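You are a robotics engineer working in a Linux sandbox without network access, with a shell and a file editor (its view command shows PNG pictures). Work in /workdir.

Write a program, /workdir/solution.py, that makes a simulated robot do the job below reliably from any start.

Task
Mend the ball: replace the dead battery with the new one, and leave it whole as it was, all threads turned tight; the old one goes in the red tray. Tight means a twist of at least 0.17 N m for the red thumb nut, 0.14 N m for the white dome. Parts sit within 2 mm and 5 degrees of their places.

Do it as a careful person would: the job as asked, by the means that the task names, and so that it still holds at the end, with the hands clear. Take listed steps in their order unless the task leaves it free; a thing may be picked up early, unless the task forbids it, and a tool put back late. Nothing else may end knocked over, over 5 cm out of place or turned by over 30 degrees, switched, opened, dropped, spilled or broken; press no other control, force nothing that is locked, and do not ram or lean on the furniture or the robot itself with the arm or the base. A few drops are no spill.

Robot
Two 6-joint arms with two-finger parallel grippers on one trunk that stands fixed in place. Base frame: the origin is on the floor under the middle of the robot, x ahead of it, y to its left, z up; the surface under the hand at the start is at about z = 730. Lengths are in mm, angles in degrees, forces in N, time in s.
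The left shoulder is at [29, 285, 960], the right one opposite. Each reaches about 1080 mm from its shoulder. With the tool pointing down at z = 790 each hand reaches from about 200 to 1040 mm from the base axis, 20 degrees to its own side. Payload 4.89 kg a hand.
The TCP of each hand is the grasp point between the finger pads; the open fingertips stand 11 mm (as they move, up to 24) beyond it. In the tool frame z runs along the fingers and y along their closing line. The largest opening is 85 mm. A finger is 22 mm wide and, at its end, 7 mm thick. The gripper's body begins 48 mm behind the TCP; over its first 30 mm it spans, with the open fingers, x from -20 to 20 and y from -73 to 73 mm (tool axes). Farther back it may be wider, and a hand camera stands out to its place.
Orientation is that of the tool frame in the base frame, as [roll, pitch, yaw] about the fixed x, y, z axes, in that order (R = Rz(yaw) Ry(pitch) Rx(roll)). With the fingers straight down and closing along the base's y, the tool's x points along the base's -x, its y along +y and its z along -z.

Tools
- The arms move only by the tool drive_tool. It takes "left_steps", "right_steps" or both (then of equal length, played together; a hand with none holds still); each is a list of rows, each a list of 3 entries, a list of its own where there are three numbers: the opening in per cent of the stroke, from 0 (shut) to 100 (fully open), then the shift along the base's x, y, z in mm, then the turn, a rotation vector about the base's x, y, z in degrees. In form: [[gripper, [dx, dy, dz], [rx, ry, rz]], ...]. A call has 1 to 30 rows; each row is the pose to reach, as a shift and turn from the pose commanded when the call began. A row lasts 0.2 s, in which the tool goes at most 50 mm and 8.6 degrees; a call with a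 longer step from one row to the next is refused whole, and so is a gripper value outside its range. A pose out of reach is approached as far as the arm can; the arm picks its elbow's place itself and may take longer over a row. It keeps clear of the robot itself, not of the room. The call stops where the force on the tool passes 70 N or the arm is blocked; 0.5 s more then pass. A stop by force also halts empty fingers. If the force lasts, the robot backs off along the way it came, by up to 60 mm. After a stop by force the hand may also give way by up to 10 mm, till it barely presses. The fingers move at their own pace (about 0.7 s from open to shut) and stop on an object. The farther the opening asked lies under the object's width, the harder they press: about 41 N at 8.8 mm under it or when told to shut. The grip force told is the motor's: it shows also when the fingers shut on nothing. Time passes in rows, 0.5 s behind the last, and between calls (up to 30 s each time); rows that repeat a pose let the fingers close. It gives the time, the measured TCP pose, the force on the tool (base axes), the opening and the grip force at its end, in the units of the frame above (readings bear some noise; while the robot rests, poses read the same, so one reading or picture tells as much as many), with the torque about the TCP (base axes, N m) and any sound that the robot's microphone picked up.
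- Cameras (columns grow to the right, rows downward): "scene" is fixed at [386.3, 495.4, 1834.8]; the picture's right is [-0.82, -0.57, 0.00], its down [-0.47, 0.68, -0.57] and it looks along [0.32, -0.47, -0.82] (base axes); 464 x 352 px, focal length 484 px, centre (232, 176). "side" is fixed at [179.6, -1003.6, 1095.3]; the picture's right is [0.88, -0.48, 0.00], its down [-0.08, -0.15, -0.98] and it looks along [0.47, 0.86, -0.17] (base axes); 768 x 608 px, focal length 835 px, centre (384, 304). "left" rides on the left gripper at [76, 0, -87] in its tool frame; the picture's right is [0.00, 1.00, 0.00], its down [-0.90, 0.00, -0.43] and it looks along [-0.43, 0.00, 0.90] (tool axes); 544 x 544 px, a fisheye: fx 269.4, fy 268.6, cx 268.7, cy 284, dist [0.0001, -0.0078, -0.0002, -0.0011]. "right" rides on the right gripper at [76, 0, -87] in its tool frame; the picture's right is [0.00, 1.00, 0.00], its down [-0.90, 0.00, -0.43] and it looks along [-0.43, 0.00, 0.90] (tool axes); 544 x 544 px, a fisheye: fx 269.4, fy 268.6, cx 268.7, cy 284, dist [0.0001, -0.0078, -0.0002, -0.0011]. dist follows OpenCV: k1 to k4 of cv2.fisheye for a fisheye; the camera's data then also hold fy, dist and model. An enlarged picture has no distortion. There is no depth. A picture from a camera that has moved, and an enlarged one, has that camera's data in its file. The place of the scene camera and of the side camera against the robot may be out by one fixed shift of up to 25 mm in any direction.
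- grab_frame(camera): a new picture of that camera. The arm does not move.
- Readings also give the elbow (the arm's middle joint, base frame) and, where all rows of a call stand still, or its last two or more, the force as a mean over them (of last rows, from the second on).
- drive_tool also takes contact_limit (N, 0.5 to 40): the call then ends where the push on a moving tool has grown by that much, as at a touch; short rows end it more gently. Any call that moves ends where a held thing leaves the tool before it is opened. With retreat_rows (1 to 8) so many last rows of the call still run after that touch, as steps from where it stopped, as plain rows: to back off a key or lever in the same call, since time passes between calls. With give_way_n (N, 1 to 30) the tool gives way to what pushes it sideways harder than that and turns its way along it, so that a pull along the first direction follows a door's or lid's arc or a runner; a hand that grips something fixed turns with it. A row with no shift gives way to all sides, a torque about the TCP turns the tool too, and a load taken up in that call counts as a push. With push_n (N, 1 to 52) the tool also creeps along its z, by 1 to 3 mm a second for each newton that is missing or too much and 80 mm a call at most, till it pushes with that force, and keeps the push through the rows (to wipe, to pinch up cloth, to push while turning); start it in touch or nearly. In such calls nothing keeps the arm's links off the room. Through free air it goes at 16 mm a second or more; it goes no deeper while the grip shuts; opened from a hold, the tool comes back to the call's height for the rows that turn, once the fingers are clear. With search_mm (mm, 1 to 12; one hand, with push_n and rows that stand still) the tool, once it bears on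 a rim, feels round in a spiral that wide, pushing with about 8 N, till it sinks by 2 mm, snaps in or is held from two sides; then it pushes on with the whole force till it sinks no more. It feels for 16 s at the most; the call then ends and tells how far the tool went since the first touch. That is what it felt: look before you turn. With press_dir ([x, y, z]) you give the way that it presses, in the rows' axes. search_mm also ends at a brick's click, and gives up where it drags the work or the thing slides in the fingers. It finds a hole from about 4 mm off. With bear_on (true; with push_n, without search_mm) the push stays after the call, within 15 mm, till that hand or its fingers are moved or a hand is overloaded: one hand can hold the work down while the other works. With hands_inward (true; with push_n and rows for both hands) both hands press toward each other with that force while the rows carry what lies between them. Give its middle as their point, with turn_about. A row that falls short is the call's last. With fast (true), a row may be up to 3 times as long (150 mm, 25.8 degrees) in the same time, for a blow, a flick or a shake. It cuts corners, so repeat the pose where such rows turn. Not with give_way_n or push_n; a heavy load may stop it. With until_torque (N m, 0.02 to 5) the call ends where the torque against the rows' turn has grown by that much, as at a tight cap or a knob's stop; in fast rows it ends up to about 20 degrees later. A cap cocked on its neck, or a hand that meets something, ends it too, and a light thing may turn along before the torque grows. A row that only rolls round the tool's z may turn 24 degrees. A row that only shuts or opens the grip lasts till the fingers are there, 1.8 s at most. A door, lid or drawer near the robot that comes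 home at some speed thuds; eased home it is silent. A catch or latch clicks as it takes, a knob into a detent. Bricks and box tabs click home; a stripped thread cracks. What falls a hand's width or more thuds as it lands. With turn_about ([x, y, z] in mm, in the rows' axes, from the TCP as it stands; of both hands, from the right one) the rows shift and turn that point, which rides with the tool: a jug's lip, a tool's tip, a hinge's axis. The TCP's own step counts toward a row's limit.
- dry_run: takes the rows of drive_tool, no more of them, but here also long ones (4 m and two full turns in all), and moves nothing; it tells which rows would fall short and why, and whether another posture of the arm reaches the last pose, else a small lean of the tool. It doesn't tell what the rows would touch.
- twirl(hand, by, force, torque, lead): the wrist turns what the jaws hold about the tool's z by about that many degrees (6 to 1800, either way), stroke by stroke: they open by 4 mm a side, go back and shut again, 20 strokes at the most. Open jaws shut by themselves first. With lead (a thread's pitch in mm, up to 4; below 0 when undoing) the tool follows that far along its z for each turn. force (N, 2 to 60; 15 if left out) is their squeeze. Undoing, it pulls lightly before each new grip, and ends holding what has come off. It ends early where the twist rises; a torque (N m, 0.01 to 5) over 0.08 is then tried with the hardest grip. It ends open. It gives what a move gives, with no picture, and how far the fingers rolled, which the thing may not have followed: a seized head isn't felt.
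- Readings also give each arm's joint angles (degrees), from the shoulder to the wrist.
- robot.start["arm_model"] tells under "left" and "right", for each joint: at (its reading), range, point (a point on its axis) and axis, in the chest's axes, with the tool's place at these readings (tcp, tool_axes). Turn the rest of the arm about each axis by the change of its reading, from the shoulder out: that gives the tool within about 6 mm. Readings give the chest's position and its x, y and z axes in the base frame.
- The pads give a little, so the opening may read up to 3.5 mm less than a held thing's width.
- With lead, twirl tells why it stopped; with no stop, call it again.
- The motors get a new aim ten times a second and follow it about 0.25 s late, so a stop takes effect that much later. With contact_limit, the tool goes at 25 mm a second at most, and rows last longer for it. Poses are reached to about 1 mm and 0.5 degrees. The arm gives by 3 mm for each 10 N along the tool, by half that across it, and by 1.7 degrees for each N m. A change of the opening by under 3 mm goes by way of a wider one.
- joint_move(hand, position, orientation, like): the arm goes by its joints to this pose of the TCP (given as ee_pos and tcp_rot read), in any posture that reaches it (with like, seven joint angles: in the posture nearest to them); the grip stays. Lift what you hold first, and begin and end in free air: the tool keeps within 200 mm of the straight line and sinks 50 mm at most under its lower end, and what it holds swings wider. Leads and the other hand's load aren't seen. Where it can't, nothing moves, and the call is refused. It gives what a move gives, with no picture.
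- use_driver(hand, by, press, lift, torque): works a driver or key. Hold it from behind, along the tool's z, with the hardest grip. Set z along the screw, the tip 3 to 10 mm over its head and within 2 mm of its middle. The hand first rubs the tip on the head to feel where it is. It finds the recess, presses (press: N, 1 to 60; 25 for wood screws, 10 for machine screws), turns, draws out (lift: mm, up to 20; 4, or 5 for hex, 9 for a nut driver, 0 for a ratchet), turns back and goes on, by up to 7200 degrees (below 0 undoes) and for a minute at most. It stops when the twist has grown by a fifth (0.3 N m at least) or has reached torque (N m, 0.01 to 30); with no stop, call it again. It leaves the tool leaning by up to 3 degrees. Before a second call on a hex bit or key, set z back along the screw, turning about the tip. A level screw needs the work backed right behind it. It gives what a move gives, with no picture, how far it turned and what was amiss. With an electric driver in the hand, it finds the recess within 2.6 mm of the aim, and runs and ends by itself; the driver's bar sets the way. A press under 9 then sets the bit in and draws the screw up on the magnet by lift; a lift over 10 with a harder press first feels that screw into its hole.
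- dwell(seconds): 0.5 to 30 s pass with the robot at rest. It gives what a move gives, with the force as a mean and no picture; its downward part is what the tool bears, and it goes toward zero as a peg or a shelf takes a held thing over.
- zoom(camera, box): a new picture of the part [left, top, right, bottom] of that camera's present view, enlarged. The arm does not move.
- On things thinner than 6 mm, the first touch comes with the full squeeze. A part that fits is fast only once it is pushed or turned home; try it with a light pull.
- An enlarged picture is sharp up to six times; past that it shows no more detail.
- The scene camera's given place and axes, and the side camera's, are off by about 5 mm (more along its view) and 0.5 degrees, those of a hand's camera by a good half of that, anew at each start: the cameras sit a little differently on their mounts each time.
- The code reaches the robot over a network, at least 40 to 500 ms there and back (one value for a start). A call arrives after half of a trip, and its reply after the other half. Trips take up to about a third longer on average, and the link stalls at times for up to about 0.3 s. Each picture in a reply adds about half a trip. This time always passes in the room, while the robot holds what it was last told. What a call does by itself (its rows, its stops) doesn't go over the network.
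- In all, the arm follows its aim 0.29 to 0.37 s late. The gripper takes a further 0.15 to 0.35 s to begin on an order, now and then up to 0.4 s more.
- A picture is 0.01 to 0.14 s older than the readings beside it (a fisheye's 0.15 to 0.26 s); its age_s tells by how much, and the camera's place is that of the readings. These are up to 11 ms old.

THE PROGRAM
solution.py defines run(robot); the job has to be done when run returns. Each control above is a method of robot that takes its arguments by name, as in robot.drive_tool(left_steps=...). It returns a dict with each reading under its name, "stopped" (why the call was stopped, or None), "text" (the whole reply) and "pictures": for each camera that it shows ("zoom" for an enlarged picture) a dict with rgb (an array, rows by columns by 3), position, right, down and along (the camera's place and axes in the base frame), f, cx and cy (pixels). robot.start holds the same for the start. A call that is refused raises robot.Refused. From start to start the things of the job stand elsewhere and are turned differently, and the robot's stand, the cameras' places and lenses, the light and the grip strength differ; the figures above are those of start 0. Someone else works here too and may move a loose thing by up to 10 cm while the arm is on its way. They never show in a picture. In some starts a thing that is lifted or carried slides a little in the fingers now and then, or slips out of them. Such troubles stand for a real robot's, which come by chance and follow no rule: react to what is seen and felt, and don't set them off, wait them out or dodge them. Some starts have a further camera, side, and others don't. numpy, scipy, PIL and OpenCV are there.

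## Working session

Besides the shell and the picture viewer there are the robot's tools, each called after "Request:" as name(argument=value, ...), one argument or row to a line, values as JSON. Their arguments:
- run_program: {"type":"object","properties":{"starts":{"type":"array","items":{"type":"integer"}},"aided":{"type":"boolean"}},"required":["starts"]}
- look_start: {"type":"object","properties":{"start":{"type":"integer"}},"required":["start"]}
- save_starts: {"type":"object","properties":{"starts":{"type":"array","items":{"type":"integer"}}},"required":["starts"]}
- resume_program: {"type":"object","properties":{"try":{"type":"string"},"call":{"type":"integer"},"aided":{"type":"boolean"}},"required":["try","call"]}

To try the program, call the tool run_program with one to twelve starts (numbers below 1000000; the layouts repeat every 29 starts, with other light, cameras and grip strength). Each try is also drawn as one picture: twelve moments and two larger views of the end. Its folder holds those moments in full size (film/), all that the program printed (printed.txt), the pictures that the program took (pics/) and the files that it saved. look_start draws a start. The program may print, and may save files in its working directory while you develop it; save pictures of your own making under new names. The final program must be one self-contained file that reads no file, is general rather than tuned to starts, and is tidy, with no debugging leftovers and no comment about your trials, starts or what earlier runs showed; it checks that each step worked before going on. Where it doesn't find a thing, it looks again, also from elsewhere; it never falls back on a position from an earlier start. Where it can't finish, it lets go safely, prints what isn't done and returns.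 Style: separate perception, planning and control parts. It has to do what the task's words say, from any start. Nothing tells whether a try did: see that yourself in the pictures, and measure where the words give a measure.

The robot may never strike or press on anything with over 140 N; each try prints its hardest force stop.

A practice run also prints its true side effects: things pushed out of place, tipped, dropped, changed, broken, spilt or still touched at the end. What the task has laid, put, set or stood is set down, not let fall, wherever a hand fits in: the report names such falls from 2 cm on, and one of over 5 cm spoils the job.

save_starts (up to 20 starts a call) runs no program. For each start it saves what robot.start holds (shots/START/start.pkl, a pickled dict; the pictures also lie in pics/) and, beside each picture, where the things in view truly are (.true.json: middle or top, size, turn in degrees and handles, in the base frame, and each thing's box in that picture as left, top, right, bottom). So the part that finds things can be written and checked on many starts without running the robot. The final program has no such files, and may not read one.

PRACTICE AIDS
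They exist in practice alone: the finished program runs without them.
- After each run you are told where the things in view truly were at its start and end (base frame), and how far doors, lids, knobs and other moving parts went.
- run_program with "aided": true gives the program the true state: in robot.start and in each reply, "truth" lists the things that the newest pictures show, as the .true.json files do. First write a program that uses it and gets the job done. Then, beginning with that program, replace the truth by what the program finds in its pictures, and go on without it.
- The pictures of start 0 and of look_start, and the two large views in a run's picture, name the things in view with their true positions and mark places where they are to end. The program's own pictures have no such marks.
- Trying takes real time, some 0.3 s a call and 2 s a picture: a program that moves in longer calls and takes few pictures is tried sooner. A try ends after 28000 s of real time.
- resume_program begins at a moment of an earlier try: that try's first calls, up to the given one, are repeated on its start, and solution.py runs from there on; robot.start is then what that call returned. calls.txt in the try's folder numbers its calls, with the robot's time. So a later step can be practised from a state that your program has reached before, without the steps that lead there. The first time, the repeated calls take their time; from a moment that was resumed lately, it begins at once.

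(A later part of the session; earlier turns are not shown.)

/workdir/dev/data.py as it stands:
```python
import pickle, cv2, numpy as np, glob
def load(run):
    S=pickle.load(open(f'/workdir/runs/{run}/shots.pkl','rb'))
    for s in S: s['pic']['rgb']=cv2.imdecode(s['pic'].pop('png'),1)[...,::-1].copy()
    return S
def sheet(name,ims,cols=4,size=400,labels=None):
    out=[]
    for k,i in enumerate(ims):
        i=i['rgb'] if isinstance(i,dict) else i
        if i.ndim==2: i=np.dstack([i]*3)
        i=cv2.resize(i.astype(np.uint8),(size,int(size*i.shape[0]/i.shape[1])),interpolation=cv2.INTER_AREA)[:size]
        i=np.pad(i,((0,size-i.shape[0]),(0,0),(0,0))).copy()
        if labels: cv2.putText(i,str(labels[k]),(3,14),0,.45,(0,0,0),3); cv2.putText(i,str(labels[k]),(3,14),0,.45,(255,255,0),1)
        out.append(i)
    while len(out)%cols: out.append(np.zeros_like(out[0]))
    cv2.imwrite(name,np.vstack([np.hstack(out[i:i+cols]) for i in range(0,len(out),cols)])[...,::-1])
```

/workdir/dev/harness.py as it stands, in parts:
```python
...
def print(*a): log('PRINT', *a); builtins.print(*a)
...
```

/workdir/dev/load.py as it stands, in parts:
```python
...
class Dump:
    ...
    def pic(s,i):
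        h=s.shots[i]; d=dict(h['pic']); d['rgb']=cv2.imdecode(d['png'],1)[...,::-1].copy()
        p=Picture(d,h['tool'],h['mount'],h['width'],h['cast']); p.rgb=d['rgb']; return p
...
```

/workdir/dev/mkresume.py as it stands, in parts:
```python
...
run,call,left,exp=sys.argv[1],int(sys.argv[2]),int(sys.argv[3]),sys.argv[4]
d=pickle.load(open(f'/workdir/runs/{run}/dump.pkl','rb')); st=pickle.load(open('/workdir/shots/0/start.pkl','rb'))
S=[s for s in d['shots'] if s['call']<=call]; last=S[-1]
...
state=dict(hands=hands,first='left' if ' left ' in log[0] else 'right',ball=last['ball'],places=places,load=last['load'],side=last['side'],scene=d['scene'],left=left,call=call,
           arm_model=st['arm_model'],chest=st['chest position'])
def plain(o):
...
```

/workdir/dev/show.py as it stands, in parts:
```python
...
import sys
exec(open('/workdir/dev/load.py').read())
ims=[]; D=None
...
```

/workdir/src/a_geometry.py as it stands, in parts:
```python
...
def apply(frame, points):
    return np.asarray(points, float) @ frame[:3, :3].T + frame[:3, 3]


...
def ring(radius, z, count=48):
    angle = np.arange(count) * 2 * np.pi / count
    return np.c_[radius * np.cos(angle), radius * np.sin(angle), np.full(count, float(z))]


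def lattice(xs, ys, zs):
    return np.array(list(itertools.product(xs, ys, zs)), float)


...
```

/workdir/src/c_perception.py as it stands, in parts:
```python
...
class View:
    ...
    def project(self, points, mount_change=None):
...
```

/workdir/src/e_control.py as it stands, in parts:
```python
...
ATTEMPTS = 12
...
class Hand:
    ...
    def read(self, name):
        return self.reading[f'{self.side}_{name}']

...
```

View /tmp/v/o.png

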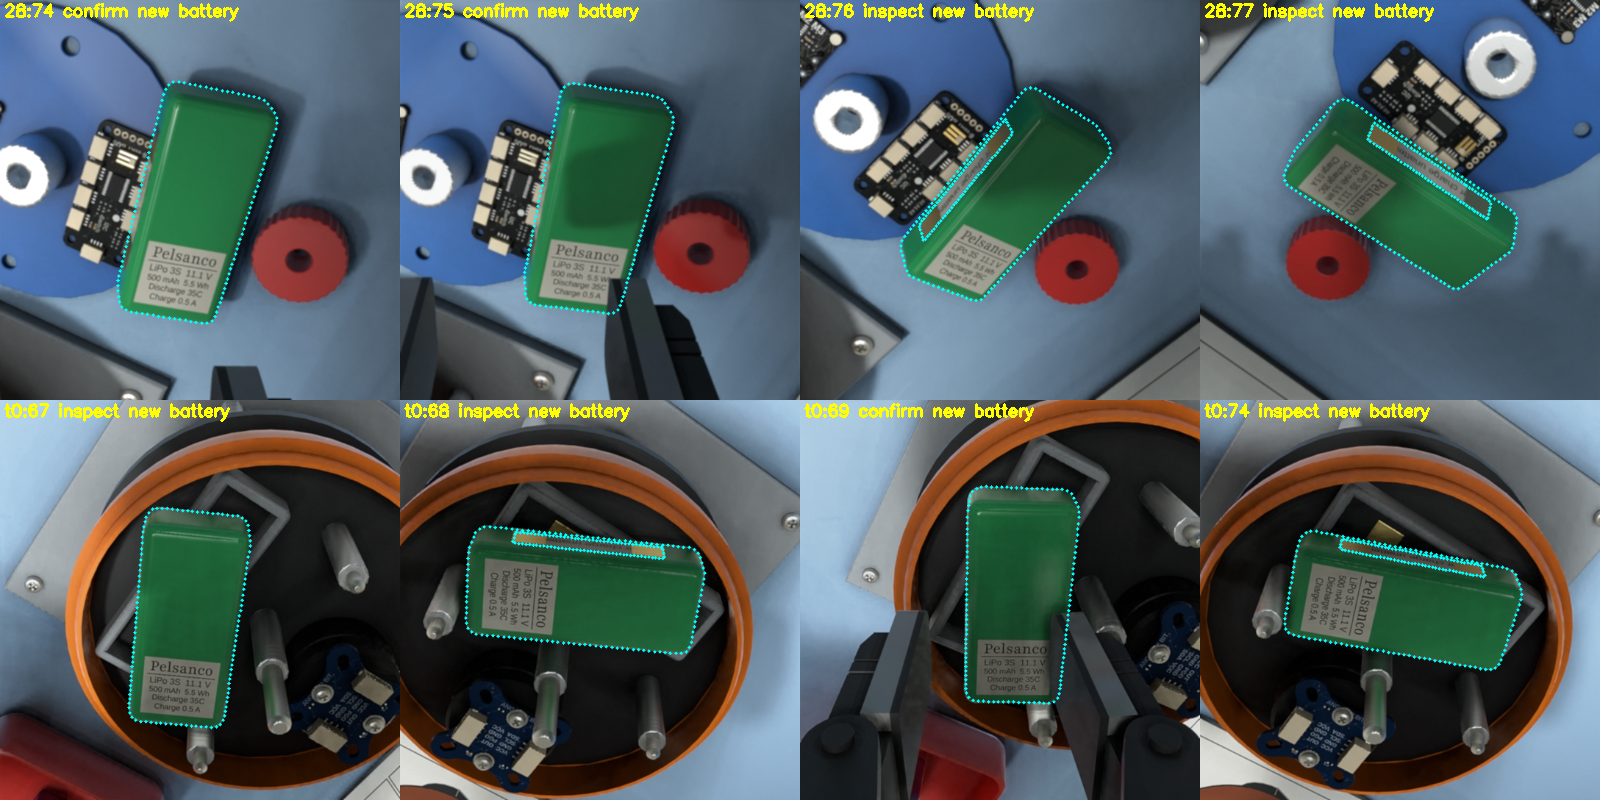

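```bash
cd /workdir
cat > /tmp/v/a.py <<'E'
exec(open('/workdir/dev/load.py').read())
st=pickle.load(open('/workdir/shots/0/start.pkl','rb'))
for side in ('left','right'):
    m=st['arm_model'][side]
    print(side,{k:np.round(v,1).tolist() for k,v in m.items()})
D=Dump('024_start0'); ims=[]
for i in (67,68,73,74):
    p=D.pic(i); ball=D.shots[i]['ball']; im=p.rgb.copy()
    def put(P,c):
        for b in p.project(apply(ball,P)): cv2.circle(im,tuple(int(v) for v in b),1,c,-1)
    put(ring(54.5,69,120),(255,255,255)); put(ring(60,65,120),(0,255,255)); put(ring(55,61,120),(255,0,255))
    for x in (-34,0,34): put(ring(4,61,16)+(x,0,0),(255,0,255)); put(ring(4,90,16)+(x,0,0),(255,255,0))
    put(ring(18,75,40)+(0,32,0),(0,255,0)); put(lattice((-10,10),(22,42),(80,)),(255,0,0))
    put(np.r_[lattice(np.linspace(-35.5,35.5,40),(-40,-16),(68.5,)),lattice((-35.5,35.5),np.linspace(-40,-16,12),(68.5,))],(0,255,0))
    ims.append(cv2.resize(im,(600,600)))
cv2.imwrite('/tmp/v/o.png',np.hstack([ims[0],ims[1],ims[2]])[...,::-1])
E
python /tmp/v/a.py
```

```text
Traceback (most recent call last):
  File "/tmp/v/a.py", line 5, in <module>
    print(side,{k:np.round(v,1).tolist() for k,v in m.items()})
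                  ~~~~~~~~^^^^^
numpy._core._exceptions._UFuncOutputCastingError: Cannot cast ufunc 'multiply' output from dtype('float64') to dtype('bool') with casting rule 'same_kind'
```

View /tmp/v/o.png

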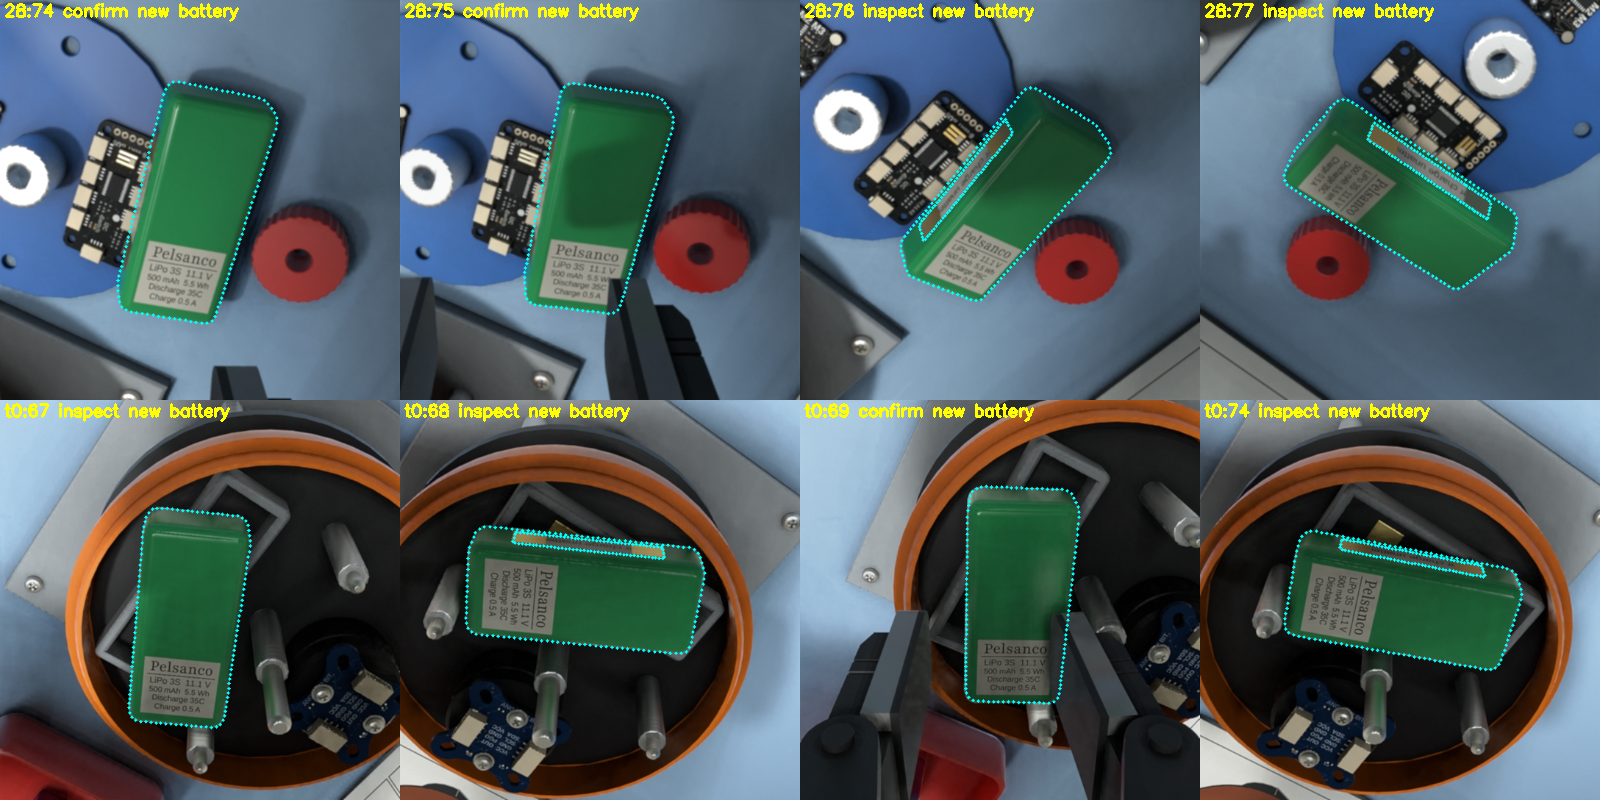

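```bash
cd /workdir; wc -l src/*.py; cat src/a_geometry.py src/b_things.py
```

```text
   89 src/a_geometry.py
  164 src/b_things.py
  312 src/c_perception.py
  258 src/d_planning.py
  520 src/e_control.py
 1343 total
"""Mends the ball: takes off dome, nut and deck, swaps the battery and puts everything back tight.

The file has five parts: geometry, what is known of the things, perception, planning and control.
Lengths are in mm, angles in degrees. A pose or place is a 4 x 4 matrix.
"""
import itertools
from collections import namedtuple
from dataclasses import dataclass, replace

import cv2
import numpy as np
from scipy import ndimage
from scipy.optimize import least_squares
from scipy.spatial.transform import Rotation


# ====================================================================================== geometry

LEVEL = np.eye(3)
UP = np.array([0.0, 0.0, 1.0])


def pose(position=(0, 0, 0), rotation=LEVEL):
    matrix = np.eye(4)
    matrix[:3, :3], matrix[:3, 3] = rotation, position
    return matrix


def turn(axes, angles):
    return Rotation.from_euler(axes, angles, degrees=True).as_matrix()


def apply(frame, points):
    return np.asarray(points, float) @ frame[:3, :3].T + frame[:3, 3]


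def nudged(frame, change, axes=LEVEL):
    """The pose shifted along and turned about the given axes by six numbers."""
    twist = Rotation.from_rotvec(axes @ change[3:], degrees=True).as_matrix()
    return pose(frame[:3, 3] + axes @ change[:3], twist @ frame[:3, :3])


def raised(frame, height):
    return pose(UP * height) @ frame


def middle(frame):
    return frame[:3, 3]


def wrap(angle):
    return (angle + 180) % 360 - 180


def yaw_of(frame):
    return np.degrees(np.arctan2(frame[1, 0], frame[0, 0]))


def tilt_of(frame):
    return np.degrees(np.arccos(np.clip(frame[2, 2], -1, 1)))


def gap(a, b):
    """The level distance between points."""
    return np.linalg.norm(np.asarray(a)[..., :2] - np.asarray(b)[..., :2], axis=-1)


def ring(radius, z, count=48):
    angle = np.arange(count) * 2 * np.pi / count
    return np.c_[radius * np.cos(angle), radius * np.sin(angle), np.full(count, float(z))]


def lattice(xs, ys, zs):
    return np.array(list(itertools.product(xs, ys, zs)), float)


def rounded_box(size, radius):
    bulge = lattice(*[(0, 1, 2)] * 3)[1:]
    bulge *= radius / np.linalg.norm(bulge, axis=1, keepdims=True)
    return (lattice(*[(-1, 1)] * 3)[:, None] * (np.array(size) / 2 - radius + bulge)).reshape(-1, 3)


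def rounded_plate(size, radius, z):
    return (lattice((-1, 1), (-1, 1), (0,))[:, None] * np.r_[np.array(size) / 2 - radius, 0]
            + ring(radius, z, 16)).reshape(-1, 3)


def ramp(value, low, high):
    return np.clip((value - low) / (high - low), 0, 1)


# ==================================================================================== the things
# A look gives each pixel of a picture a number that is high on the thing and low around it.

TABLE_Z = 730
TABLE_TINT = (-0.18, 0.14)


def greenness(picture):
    return np.minimum(-picture.red - 1.1 * picture.blue, -1.5 * picture.red)


def redness(picture):
    return picture.red - 1.8 * np.abs(picture.blue)


def green(picture):
    return ramp(greenness(picture), 0.1, 0.55)


def not_green(picture):
    return 1 - ramp(greenness(picture), 0.3, 0.9)


def red(picture):
    return ramp(redness(picture), 0.05, 0.5)


def deep_red(picture):
    return 1.5 * ramp(redness(picture), 0.3, 1.1)


def not_red(picture):
    return 1.5 - deep_red(picture)


def purple(picture):
    return ramp(np.minimum(picture.red + 0.9 * picture.blue, 1.5 * picture.blue), 0.1, 0.55)


def not_purple(picture):
    return 1 - purple(picture)


def blue(picture):
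    return ramp(np.minimum(-picture.red, picture.blue), 0.2, 0.44)


def not_blue(picture):
    return 1 - blue(picture)


def gold(picture):
    return 2 * (picture.red - picture.blue)


def paper(picture):
    return 2 * picture.red


def dark(picture):
    return -2 * np.log(picture.light + 40)


def white(picture):
    warmth = np.clip(picture.red - picture.blue, -0.4, 0.2)
    return 2.5 * warmth + 0.6 * np.log(picture.light) - 3 * np.maximum(picture.red - 0.2, 0)


def table_top(picture):
    off_red, off_blue = picture.red - TABLE_TINT[0], picture.blue - TABLE_TINT[1]
    tinted = (np.abs(off_blue - off_red - 0.03) < 0.13) & (np.abs(off_blue + off_red) < 0.12) & (picture.light > 45)
    return tinted | (picture.glare & (picture.blue - picture.red > 0.07))


Outline = namedtuple('Outline', 'corners look face', defaults=[0])     # a convex shape; face 1: on top, -1: below
Mark = namedtuple('Mark', 'points plain_points normal look')            # a patch on a face, and one beside it


@dataclass(frozen=True, eq=False)
class Thing:
    """A thing's make-up, in its own frame: the origin in its middle, z up."""
    name: str
    solid: np.ndarray               # corners of the room that it takes up
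    outlines: tuple                 # the first is that of its coloured bulk
    is_round: bool = False
    attitudes: tuple = (LEVEL,)     # the ways it can lie that have different outlines
    twins: tuple = (LEVEL,)         # turns that keep its outlines, told apart by its marks
    marks: tuple = ()
    seat: tuple = (0, 0, 0)         # its middle in the ball's frame, whose origin is on the table
    entry: float = 0                # how far over its seat it is clear of what guides it
    sunk: float = 0                 # how much of its height its seat hides
    grip_width: float = 0           # 0: its own width
    grip_depth: float = 0           # how far the fingertips go below its top
    grip_slack: float = 0           # how much wider the fingers open for it
    lean_shows: float = 1           # how well one picture shows its lean, from 0 to 1
    pitch: float = 0                # of its thread
    travel: float = 0               # of its thread
    tight: float = 0                # the twist asked for, N m

    @property
    def radius(self):
        return np.linalg.norm(self.solid[:, :2], axis=1).max()

    @property
    def bulk(self):
        """Points all through the box round the thing."""
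        return lattice(*np.linspace(self.solid.min(axis=0), self.solid.max(axis=0), 7).T)


def battery(name, colour, not_colour, sticker, **rest):
    outlines = (Outline(rounded_box((63, 15.9, 28.1), 3.5), colour),
                Outline(rounded_plate(sticker, 0.1, 14), not_colour, 1),
                Outline(rounded_plate((40.4, 7.2), 0.1, -14), not_colour, -1))
    return Thing(name, lattice((-31.5, 31.5), (-8, 8), (-14, 14)), outlines, attitudes=(LEVEL, turn('x', 90)),
                 seat=(0, -28, 75), entry=16, sunk=7.5, grip_depth=10.5, grip_slack=7, **rest)


KNOB_OUTLINE = Outline(np.r_[ring(15.6, 37), ring(15.6, 21.4)], dark)
SHELL = np.concatenate([ring(60 * np.cos(angle), 60 * np.sin(angle) - 36.3, 72)
                        for angle in np.radians(np.arange(0, 76, 5))])
DECK_PLATE = np.clip(ring(44.1, -6.6, 24), (-99, -38.2, -99), (99, 38.2, 99))
BIG_BOARD = Mark(lattice((-18, -17, 17, 18), range(20, 31, 2), (-5,)),
                 lattice((-18, -17, 17, 18), range(-30, -19, 2), (-6.6,)), UP, not_blue)
CONTACT_PADS = Mark(lattice((-18, -16, -14, 14, 16, 18), (-2, 0, 2), (-14,)),
                    lattice(range(-8, 9, 2), (-2, 0, 2), (-14,)), -UP, gold)
SIDE_LABEL = Mark(lattice(range(10, 25, 2), (-8,), range(-2, 9, 2)),
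                  lattice(range(-10, 5, 2), (-8,), range(-2, 9, 2)), (0, -1, 0), paper)

KNOB = Thing('knob', KNOB_OUTLINE.corners, (KNOB_OUTLINE,), is_round=True)
DOME = Thing('white dome', np.r_[ring(60.5, -37), ring(16, 37)], (KNOB_OUTLINE, Outline(SHELL, white)),
             is_round=True, seat=(0, 0, 106), entry=14, grip_width=32, grip_depth=13.5, grip_slack=18,
             pitch=3, travel=3, tight=0.14)
NUT = Thing('red thumb nut', np.r_[ring(12.5, 6), ring(12.5, -2), ring(6.5, -6)],
            (Outline(np.r_[ring(12.25, 6.1), ring(12.25, -2)], red),
             Outline(ring(12.2, 6.1), deep_red, 1), Outline(ring(3.35, 6.1), not_red, 1),
             Outline(ring(12.2, -2), deep_red, -1), Outline(ring(3.35, -6), not_red, -1)),
            is_round=True, attitudes=tuple(turn('x', angle) for angle in (0, 90, 180, 270)), seat=(0, 0, 112),
            entry=14, grip_width=25, grip_depth=9.5, grip_slack=16, lean_shows=0.1, pitch=1, travel=6, tight=0.17)
DECK = Thing('deck', np.r_[DECK_PLATE - 1.4 * UP, ring(9, 8)],
             (Outline(DECK_PLATE, blue), *(Outline(ring(2.2, -6.6) + (x, 0, 0), not_blue) for x in (-35, 35))),
             twins=(LEVEL, turn('z', 180)), marks=(BIG_BOARD,),
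             seat=(0, 0, 98), entry=29, grip_width=18, grip_depth=11.5, grip_slack=16)
DEAD_BATTERY = battery('dead battery', purple, not_purple, (39.6, 9.6))
NEW_BATTERY = battery('new battery', green, not_green, (40.4, 7.2), marks=(CONTACT_PADS, SIDE_LABEL),
                      twins=(LEVEL, turn('z', 180), turn('x', 180), turn('y', 180)))
TRAY = Thing('red tray', lattice((-60, 60), (-42.5, 42.5), (-14, 14)),
             (Outline(np.r_[rounded_plate((120, 85), 10, 13.5), rounded_plate((112, 77), 8, -13)], red),))

BALL_STEPS = ((100, 8), (63, 74), (47, 102), (15, 118))     # radius and height of the open ball on its plate
BOWL_RADIUS = 60
TRAY_FLOOR = 4


def fingertip(opening):
    """How far the fingertips stand beyond the grasp point."""
    return np.interp(opening, (17, 34, 60, 85), (24.2, 23.0, 18.9, 10.9))


def finger_span(opening, back):
    """How far the outside of a finger is from the tool's axis, so far behind the fingertip."""
    flare = np.interp(back, (0, 8, 25, 45, 70), (8, 13, 19, 39, 60))
    return np.minimum(opening / 2 + flare, 74)
```

```bash
cd /workdir; cat src/c_perception.py
```

```text
# ==================================================================================== perception

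Match = namedtuple('Match', 'place quality mount_change')

RESTING = np.array([5, 5, 0.3, 0.05, 0.05, 10])         # how far a pose may be from its guess, by axis
UPRIGHT = np.array([5, 5, 5, 0.5, 0.5, 10])
ANYHOW = np.array([8, 8, 8, 12, 12, 15])
IN_HAND = np.array([1, 0.7, 4, 0.7, 4, 4])
MOUNT = np.array([3, 3, 3, 0.3, 0.3, 0.3])


class View:
    """The geometry of a hand camera's picture."""

    def __init__(self, data, tool, mount, opening):
        self.tool, self.camera, self.opening = tool, tool @ mount, opening
        self.size = np.array(data['rgb'].shape[1::-1])
        self.focal = np.array([data['f'], data.get('fy', data['f'])])
        self.centre = np.array([data['cx'], data['cy']])
        self.lens = [*data['dist'][::-1], 1] if data.get('model') == 'fisheye' else None

    def project(self, points, mount_change=None):
        camera = self.camera if mount_change is None else nudged(self.camera, mount_change, self.camera[:3, :3])
        local = (np.asarray(points, float) - middle(camera)) @ camera[:3, :3]
        if self.lens is None:
            return self.centre + self.focal * local[..., :2] / local[..., 2:]
        aside = np.linalg.norm(local[..., :2], axis=-1, keepdims=True) + 1e-9
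        angle = np.arctan2(aside, local[..., 2:])
        return self.centre + self.focal * local[..., :2] / aside * angle * np.polyval(self.lens, angle ** 2)

    def rays(self, pixels):
        flat = (np.asarray(pixels, float) - self.centre) / self.focal
        aside = np.linalg.norm(flat, axis=-1, keepdims=True) + 1e-9
        angle = np.arctan(aside) if self.lens is None else aside / np.polyval(self.lens, aside ** 2)
        return np.concatenate([flat / aside * np.sin(angle), np.cos(angle)], axis=-1) @ self.camera[:3, :3].T

    def on_level(self, pixels, z):
        rays, eye = self.rays(pixels), middle(self.camera)
        return eye + rays * (z - eye[2]) / np.minimum(rays[..., 2:], -1e-3)

    def scale(self, point):
        """Pixels to the mm at a point."""
        offset = point - middle(self.camera)
        return self.focal[0] / (offset @ self.camera[:3, 2] if self.lens is None else np.linalg.norm(offset))

    def facing(self, point, normal):
        """How squarely a surface at a point faces the camera, from 1 to -1."""
        sight = middle(self.camera) - point
        return normal @ sight / np.linalg.norm(sight)

    def shows(self, pixels, margin=1.5):
        """Which pixels lie in the picture and aren't covered by the gripper."""
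        shown = ((pixels > 3) & (pixels < self.size - 4)).all(axis=-1)
        if self.lens is not None:
            shown &= np.linalg.norm((pixels - self.centre) / self.focal, axis=-1) < 1.05
        rays = self.rays(pixels) @ self.tool[:3, :3]
        eye = apply(np.linalg.inv(self.tool), middle(self.camera))
        for x in (12, 4, -4, -12):
            crossing = eye + rays * (x - eye[0]) / np.minimum(rays[..., :1], -1e-3)
            aside, back = np.abs(crossing[..., 1]), fingertip(self.opening) - crossing[..., 2]
            shown &= ((back < -margin) | (aside > finger_span(self.opening, back) + 1 + margin)
                      | ((aside < self.opening / 2 - margin) & (back < 55)))
        return shown


class Picture(View):
    """A hand camera's picture: each pixel's lightness, and its red and blue against its green."""

    def __init__(self, data, tool, mount, opening, cast):
        super().__init__(data, tool, mount, opening)
        rgb = cv2.GaussianBlur(data['rgb'].astype(np.float32), (0, 0), 0.8) + 6
        self.light, self.glare = rgb.mean(axis=2), rgb[..., 2] > 254
        self.red = np.log(rgb[..., 0] / rgb[..., 1]) - cast[0]
        self.blue = np.log(rgb[..., 2] / rgb[..., 1]) - cast[1]


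def sample(image, pixels):
    return ndimage.map_coordinates(image.astype(np.float32), [pixels[..., 1], pixels[..., 0]],
                                   order=1, mode='nearest')


def colour_cast(picture):
    """How far the camera's colours are off, judged by the pale blue table in a picture with none taken out."""
    pixels = picture.project(lattice(range(600, 900, 10), range(-300, 300, 10), (TABLE_Z,)))
    pixels = pixels[picture.shows(pixels, 6)]
    tints = np.c_[sample(picture.red, pixels), sample(picture.blue, pixels)]
    bluish = tints[(tints[:, 1] - tints[:, 0] > 0.05) & (sample(picture.light, pixels) > 70)]
    return np.median(bluish, axis=0) - TABLE_TINT if len(bluish) > 50 else np.zeros(2)


def outline(picture, corners, place):
    """Points on a convex shape's outline in a picture, in the shape's frame, and the outline's normals."""
    flat = picture.project(apply(place, corners))
    order = cv2.convexHull(flat.astype(np.float32), returnPoints=False)[:, 0]
    order = np.r_[order, order[0]]
    sides = np.diff(flat[order], axis=0)
    lengths = np.linalg.norm(sides, axis=1)
    run = np.r_[0, np.cumsum(lengths)]
    count = int(np.clip(run[-1] / picture.scale(middle(place)), 20, 120))
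    stations = (np.arange(count) + 0.5) / count * run[-1]
    side = np.searchsorted(run, stations) - 1
    share = ((stations - run[side]) / lengths[side])[:, None]
    points = corners[order[side]] * (1 - share) + corners[order[side + 1]] * share
    return points, np.c_[sides[side, 1], -sides[side, 0]] / lengths[side, None]


def edges(picture, image, corners, place, reach, mount_change):
    """Looks across a shape's outline, within reach, for where the image drops.

    Gives the outline's points, normals that turn pixels into mm, the pixels found and which are clear edges.
    """
    points, normals = outline(picture, corners, place)
    pixels, scale = picture.project(apply(place, points), mount_change), picture.scale(middle(place))
    step = max(0.1, 0.3 / scale)
    offsets = np.arange(-reach - 6 * step, reach + 6.5 * step, step)
    profiles = sample(image, pixels[:, None] + normals[:, None] * offsets[:, None] * scale)
    drops = np.lib.stride_tricks.sliding_window_view(profiles, 13, axis=1) @ np.sign(np.arange(6, -7, -1)) / 6
    offsets = offsets[6:-6]
    best = np.argmax(drops * np.exp(-0.5 * (offsets / reach) ** 2), axis=1)[:, None]
    around = np.clip(best + np.arange(-3, 4), 0, len(offsets) - 1)
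    strength = np.take_along_axis(drops, best, axis=1)
    weights = np.maximum(np.take_along_axis(drops, around, axis=1) - 0.6 * strength, 1e-9)
    found = pixels + normals * scale * np.average(offsets[around], axis=1, weights=weights)[:, None]
    shown = picture.shows(pixels) & picture.shows(found)
    return points[shown], normals[shown] / scale, found[shown], strength[shown, 0] > 0.15


def fit(thing, pictures, guess, spread, axes=LEVEL, reaches=(7, 4, 2, 1.2), calibrate=False):
    """Moves a guessed place, and if asked the camera's mount, till the thing's outlines lie on the edges seen.

    The quality is the share of the visible outlines that ends on an edge.
    """
    spread = np.r_[spread, MOUNT] if calibrate else spread
    change = np.zeros(len(spread))
    layers = [(picture, look(picture), corners) for picture in pictures for corners, look, face in thing.outlines
              if not face or picture.facing(middle(guess), face * guess[:3, 2]) > 0.25]

    def unpack(change):
        return nudged(guess, change[:6], axes), change[6:] if calibrate else None

    def misses(change):
        place, mount_change = unpack(change)
        return np.concatenate([
            np.where(clear, ((picture.project(apply(place, points), mount_change) - found) * normals).sum(1), 9)
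            for picture, points, normals, found, clear in pairs])

    def residuals(change):
        miss, soft = misses(change), reach / 4
        return np.r_[np.sign(miss) * soft * np.sqrt(np.log1p((miss / soft) ** 2)) / 0.6, change / spread]

    for reach in reaches:
        place, mount_change = unpack(change)
        pairs = [(picture, *edges(picture, image, corners, place, reach, mount_change))
                 for picture, image, corners in layers]
        change = least_squares(residuals, change, method='lm', max_nfev=150).x
    on_edge = np.abs(misses(change)) < reaches[-1] / 2
    place, mount_change = unpack(change)
    return Match(place, on_edge.sum() / max(len(on_edge), 30), mount_change)


def hull(pixels):
    return cv2.convexHull(np.asarray(pixels, np.float32))


def centroid(shape):
    moments = cv2.moments(shape)
    return np.array([moments['m10'], moments['m01']]) / moments['m00']


def patches(picture, thing, z):
    """The hulls of the patches that have the thing's colour; pieces that lie close at height z count as one."""
    mask = (thing.outlines[0].look(picture) > 0.5).astype(np.uint8)
    mask = cv2.morphologyEx(mask, cv2.MORPH_OPEN, np.ones((2, 2) if picture.lens else (5, 5), np.uint8))
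    contours, _ = cv2.findContours(mask, cv2.RETR_EXTERNAL, cv2.CHAIN_APPROX_SIMPLE)
    pieces = sorted(((cv2.contourArea(contour), contour) for contour in contours), key=lambda pair: -pair[0])
    pieces = [(area, contour, picture.on_level(centroid(contour), z)) for area, contour in pieces if area > 30]
    while pieces:
        largest, _, centre = pieces[0]
        joins = [area > 0.15 * largest and gap(spot, centre) < 1.5 * thing.radius for area, _, spot in pieces]
        yield hull(np.concatenate([piece[1] for piece in itertools.compress(pieces, joins)]))
        pieces = [piece for piece, joined in zip(pieces, joins) if not joined]


def guesses(thing, centre, sights):
    """For each attitude, (overlap, place) of the turn at which the thing best covers the (picture, patch) pairs."""
    corners = thing.outlines[0].corners

    def overlap(place):
        shares = []
        for picture, patch in sights:
            shape = hull(picture.project(apply(place, corners)))
            common, _ = cv2.intersectConvexConvex(shape, patch)
            shares.append(common / (cv2.contourArea(shape) + cv2.contourArea(patch) - common))
        return np.mean(shares)

    for attitude in thing.attitudes:
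        yaws = (0,) if thing.is_round and abs(attitude[2, 2]) > 0.9 else range(0, 180, 10)
        turns = [turn('z', yaw) @ attitude for yaw in yaws]
        places = [pose(centre - rotation @ corners.mean(axis=0), rotation) for rotation in turns]
        yield max(((overlap(place), place) for place in places), key=lambda pair: pair[0])


def sightings(thing, picture, ball):
    """Rough places of what could be the thing in a wide picture, on the table or in the ball, the likeliest first."""
    on_table, seated = ball[2, 3] - thing.solid[:, 2].min(), ball[2, 3] + thing.seat[2]
    if thing is DOME:
        found = [spot_dome([picture], level) for level in (on_table, seated)]
        return [place for place, in_ball in zip(found, (False, True))
                if place is not None and in_ball == (gap(middle(place), middle(ball)) < BOWL_RADIUS)]
    rise, found = thing.outlines[0].corners[:, 2].mean(), []
    for patch in patches(picture, thing, on_table):
        centre = picture.on_level(centroid(patch), seated + rise)
        if thing is TRAY or gap(centre, middle(ball)) > BOWL_RADIUS:
            centre = picture.on_level(centroid(patch), on_table + rise)
        if gap(centre, middle(picture.camera)) < 600:
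            found.append(max(guesses(thing, centre, [(picture, patch)]), key=lambda pair: pair[0]))
    return [place for overlap, place in sorted(found, key=lambda pair: -pair[0]) if overlap > 0.4]


def spot_dome(pictures, z):
    """Where all pictures show a black knob on a white dome whose middle is at this height, or None."""
    spots = lattice(range(450, 1050, 4), range(-450, 450, 4), (z,))
    knob = np.r_[ring(7, 37, 4), ring(0, 33, 1)]
    shell = np.r_[ring(35, 12.5, 6), ring(50, -3, 6)]
    contrast = np.full(len(spots), np.inf)
    for picture in pictures:
        on_knob, on_shell = (picture.project(spots[:, None] + points) for points in (knob, shell))
        pale = np.where(np.abs(picture.blue - picture.red + 0.1) < 0.3, picture.light, 1)
        ratio = np.percentile(sample(pale, on_shell), 30, axis=1) / sample(picture.light, on_knob).max(axis=1)
        contrast = np.minimum(contrast, ratio * picture.shows(on_knob[:, -1], 4))
    best = np.argmax(contrast)
    if contrast[best] < 1.6:
        return None
    peak = (gap(spots, spots[best]) < 20) & (contrast > 0.7 * contrast[best])
    return pose(spots[peak].mean(axis=0))


def triangulate(sights):
    """The point that the middles of (picture, patch) pairs have in common."""
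    across = [np.eye(3) - np.outer(ray, ray) for ray in (picture.rays(centroid(patch)) for picture, patch in sights)]
    return np.linalg.solve(sum(across), sum(a @ middle(picture.camera) for a, (picture, _) in zip(across, sights)))


def level_frame(thing, place):
    """The frame made of the thing's own axes whose z is nearest to up, with x along the pads that would hold it."""
    x, y, z = place[:3, :3].T
    if thing.is_round and abs(z[2]) < 0.7:
        x, z = z, UP - z * z[2]
    elif thing is DECK:
        x = y
    elif abs(y[2]) > abs(z[2]):
        z = y
    z = z * np.sign(z[2]) / np.linalg.norm(z)
    return pose(middle(place), np.c_[x, np.cross(z, x), z])


def levelled(thing, place):
    """The place with the thing's lean taken out."""
    correction, _ = Rotation.align_vectors([UP], [level_frame(thing, place)[:3, 2]])
    return pose(middle(place), correction.as_matrix() @ place[:3, :3])


def foot(thing, place):
    return apply(place, thing.solid)[:, 2].min()


def resting_on(thing, place, z):
    return raised(place, z - foot(thing, place))


def refined(thing, pictures, match, table_z):
    """The match made exact where the thing proves to stand level, or level on the table."""
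    if tilt_of(level_frame(thing, match.place)) > 7:
        return match
    level = levelled(thing, match.place)
    standing = resting_on(thing, level, table_z)
    guess, spread = (standing, RESTING) if abs(standing[2, 3] - level[2, 3]) < 2.5 else (level, UPRIGHT)
    exact = fit(thing, pictures, guess, spread, reaches=(2, 1.2))
    return exact if exact.quality > match.quality - 0.08 else match


def right_way_round(thing, pictures, place):
    """Of the places with the same outline, the one at which the thing's marks are where the pictures show them."""
    def evidence(candidate):
        total = 0
        for picture, mark in itertools.product(pictures, thing.marks):
            points, plain_points = apply(candidate, mark.points), apply(candidate, mark.plain_points)
            facing = picture.facing(points.mean(axis=0), candidate[:3, :3] @ mark.normal)
            marked, plain = (sample(mark.look(picture), picture.project(patch)).mean()
                             for patch in (points, plain_points))
            total += max(facing - 0.1, 0) * (min(marked - plain, 1) - 0.35)
        return total

    return max((place @ pose(rotation=twin) for twin in thing.twins), key=evidence)


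def measure(thing, pictures, rough, table_z):
    """The best match of the thing, however it lies near its rough place, in close pictures from two sides."""
    starts = [rough]
    if thing is not DOME:
        sights = []
        for picture in pictures:
            centre, scale = picture.project(middle(rough)), picture.scale(middle(rough))
            sights += [(picture, patch) for patch in patches(picture, thing, rough[2, 3])
                       if gap(centroid(patch), centre) < 30 * scale][:1]
        if len(sights) == len(pictures):
            starts += [place for _, place in guesses(thing, triangulate(sights), sights)]
    matches = [refined(thing, pictures, fit(thing, pictures, start, ANYHOW), table_z) for start in starts]
    best = max(matches, key=lambda match: match.quality - 0.05 * max(table_z - foot(thing, match.place), 0))
    return best._replace(place=right_way_round(thing, pictures, best.place))
```

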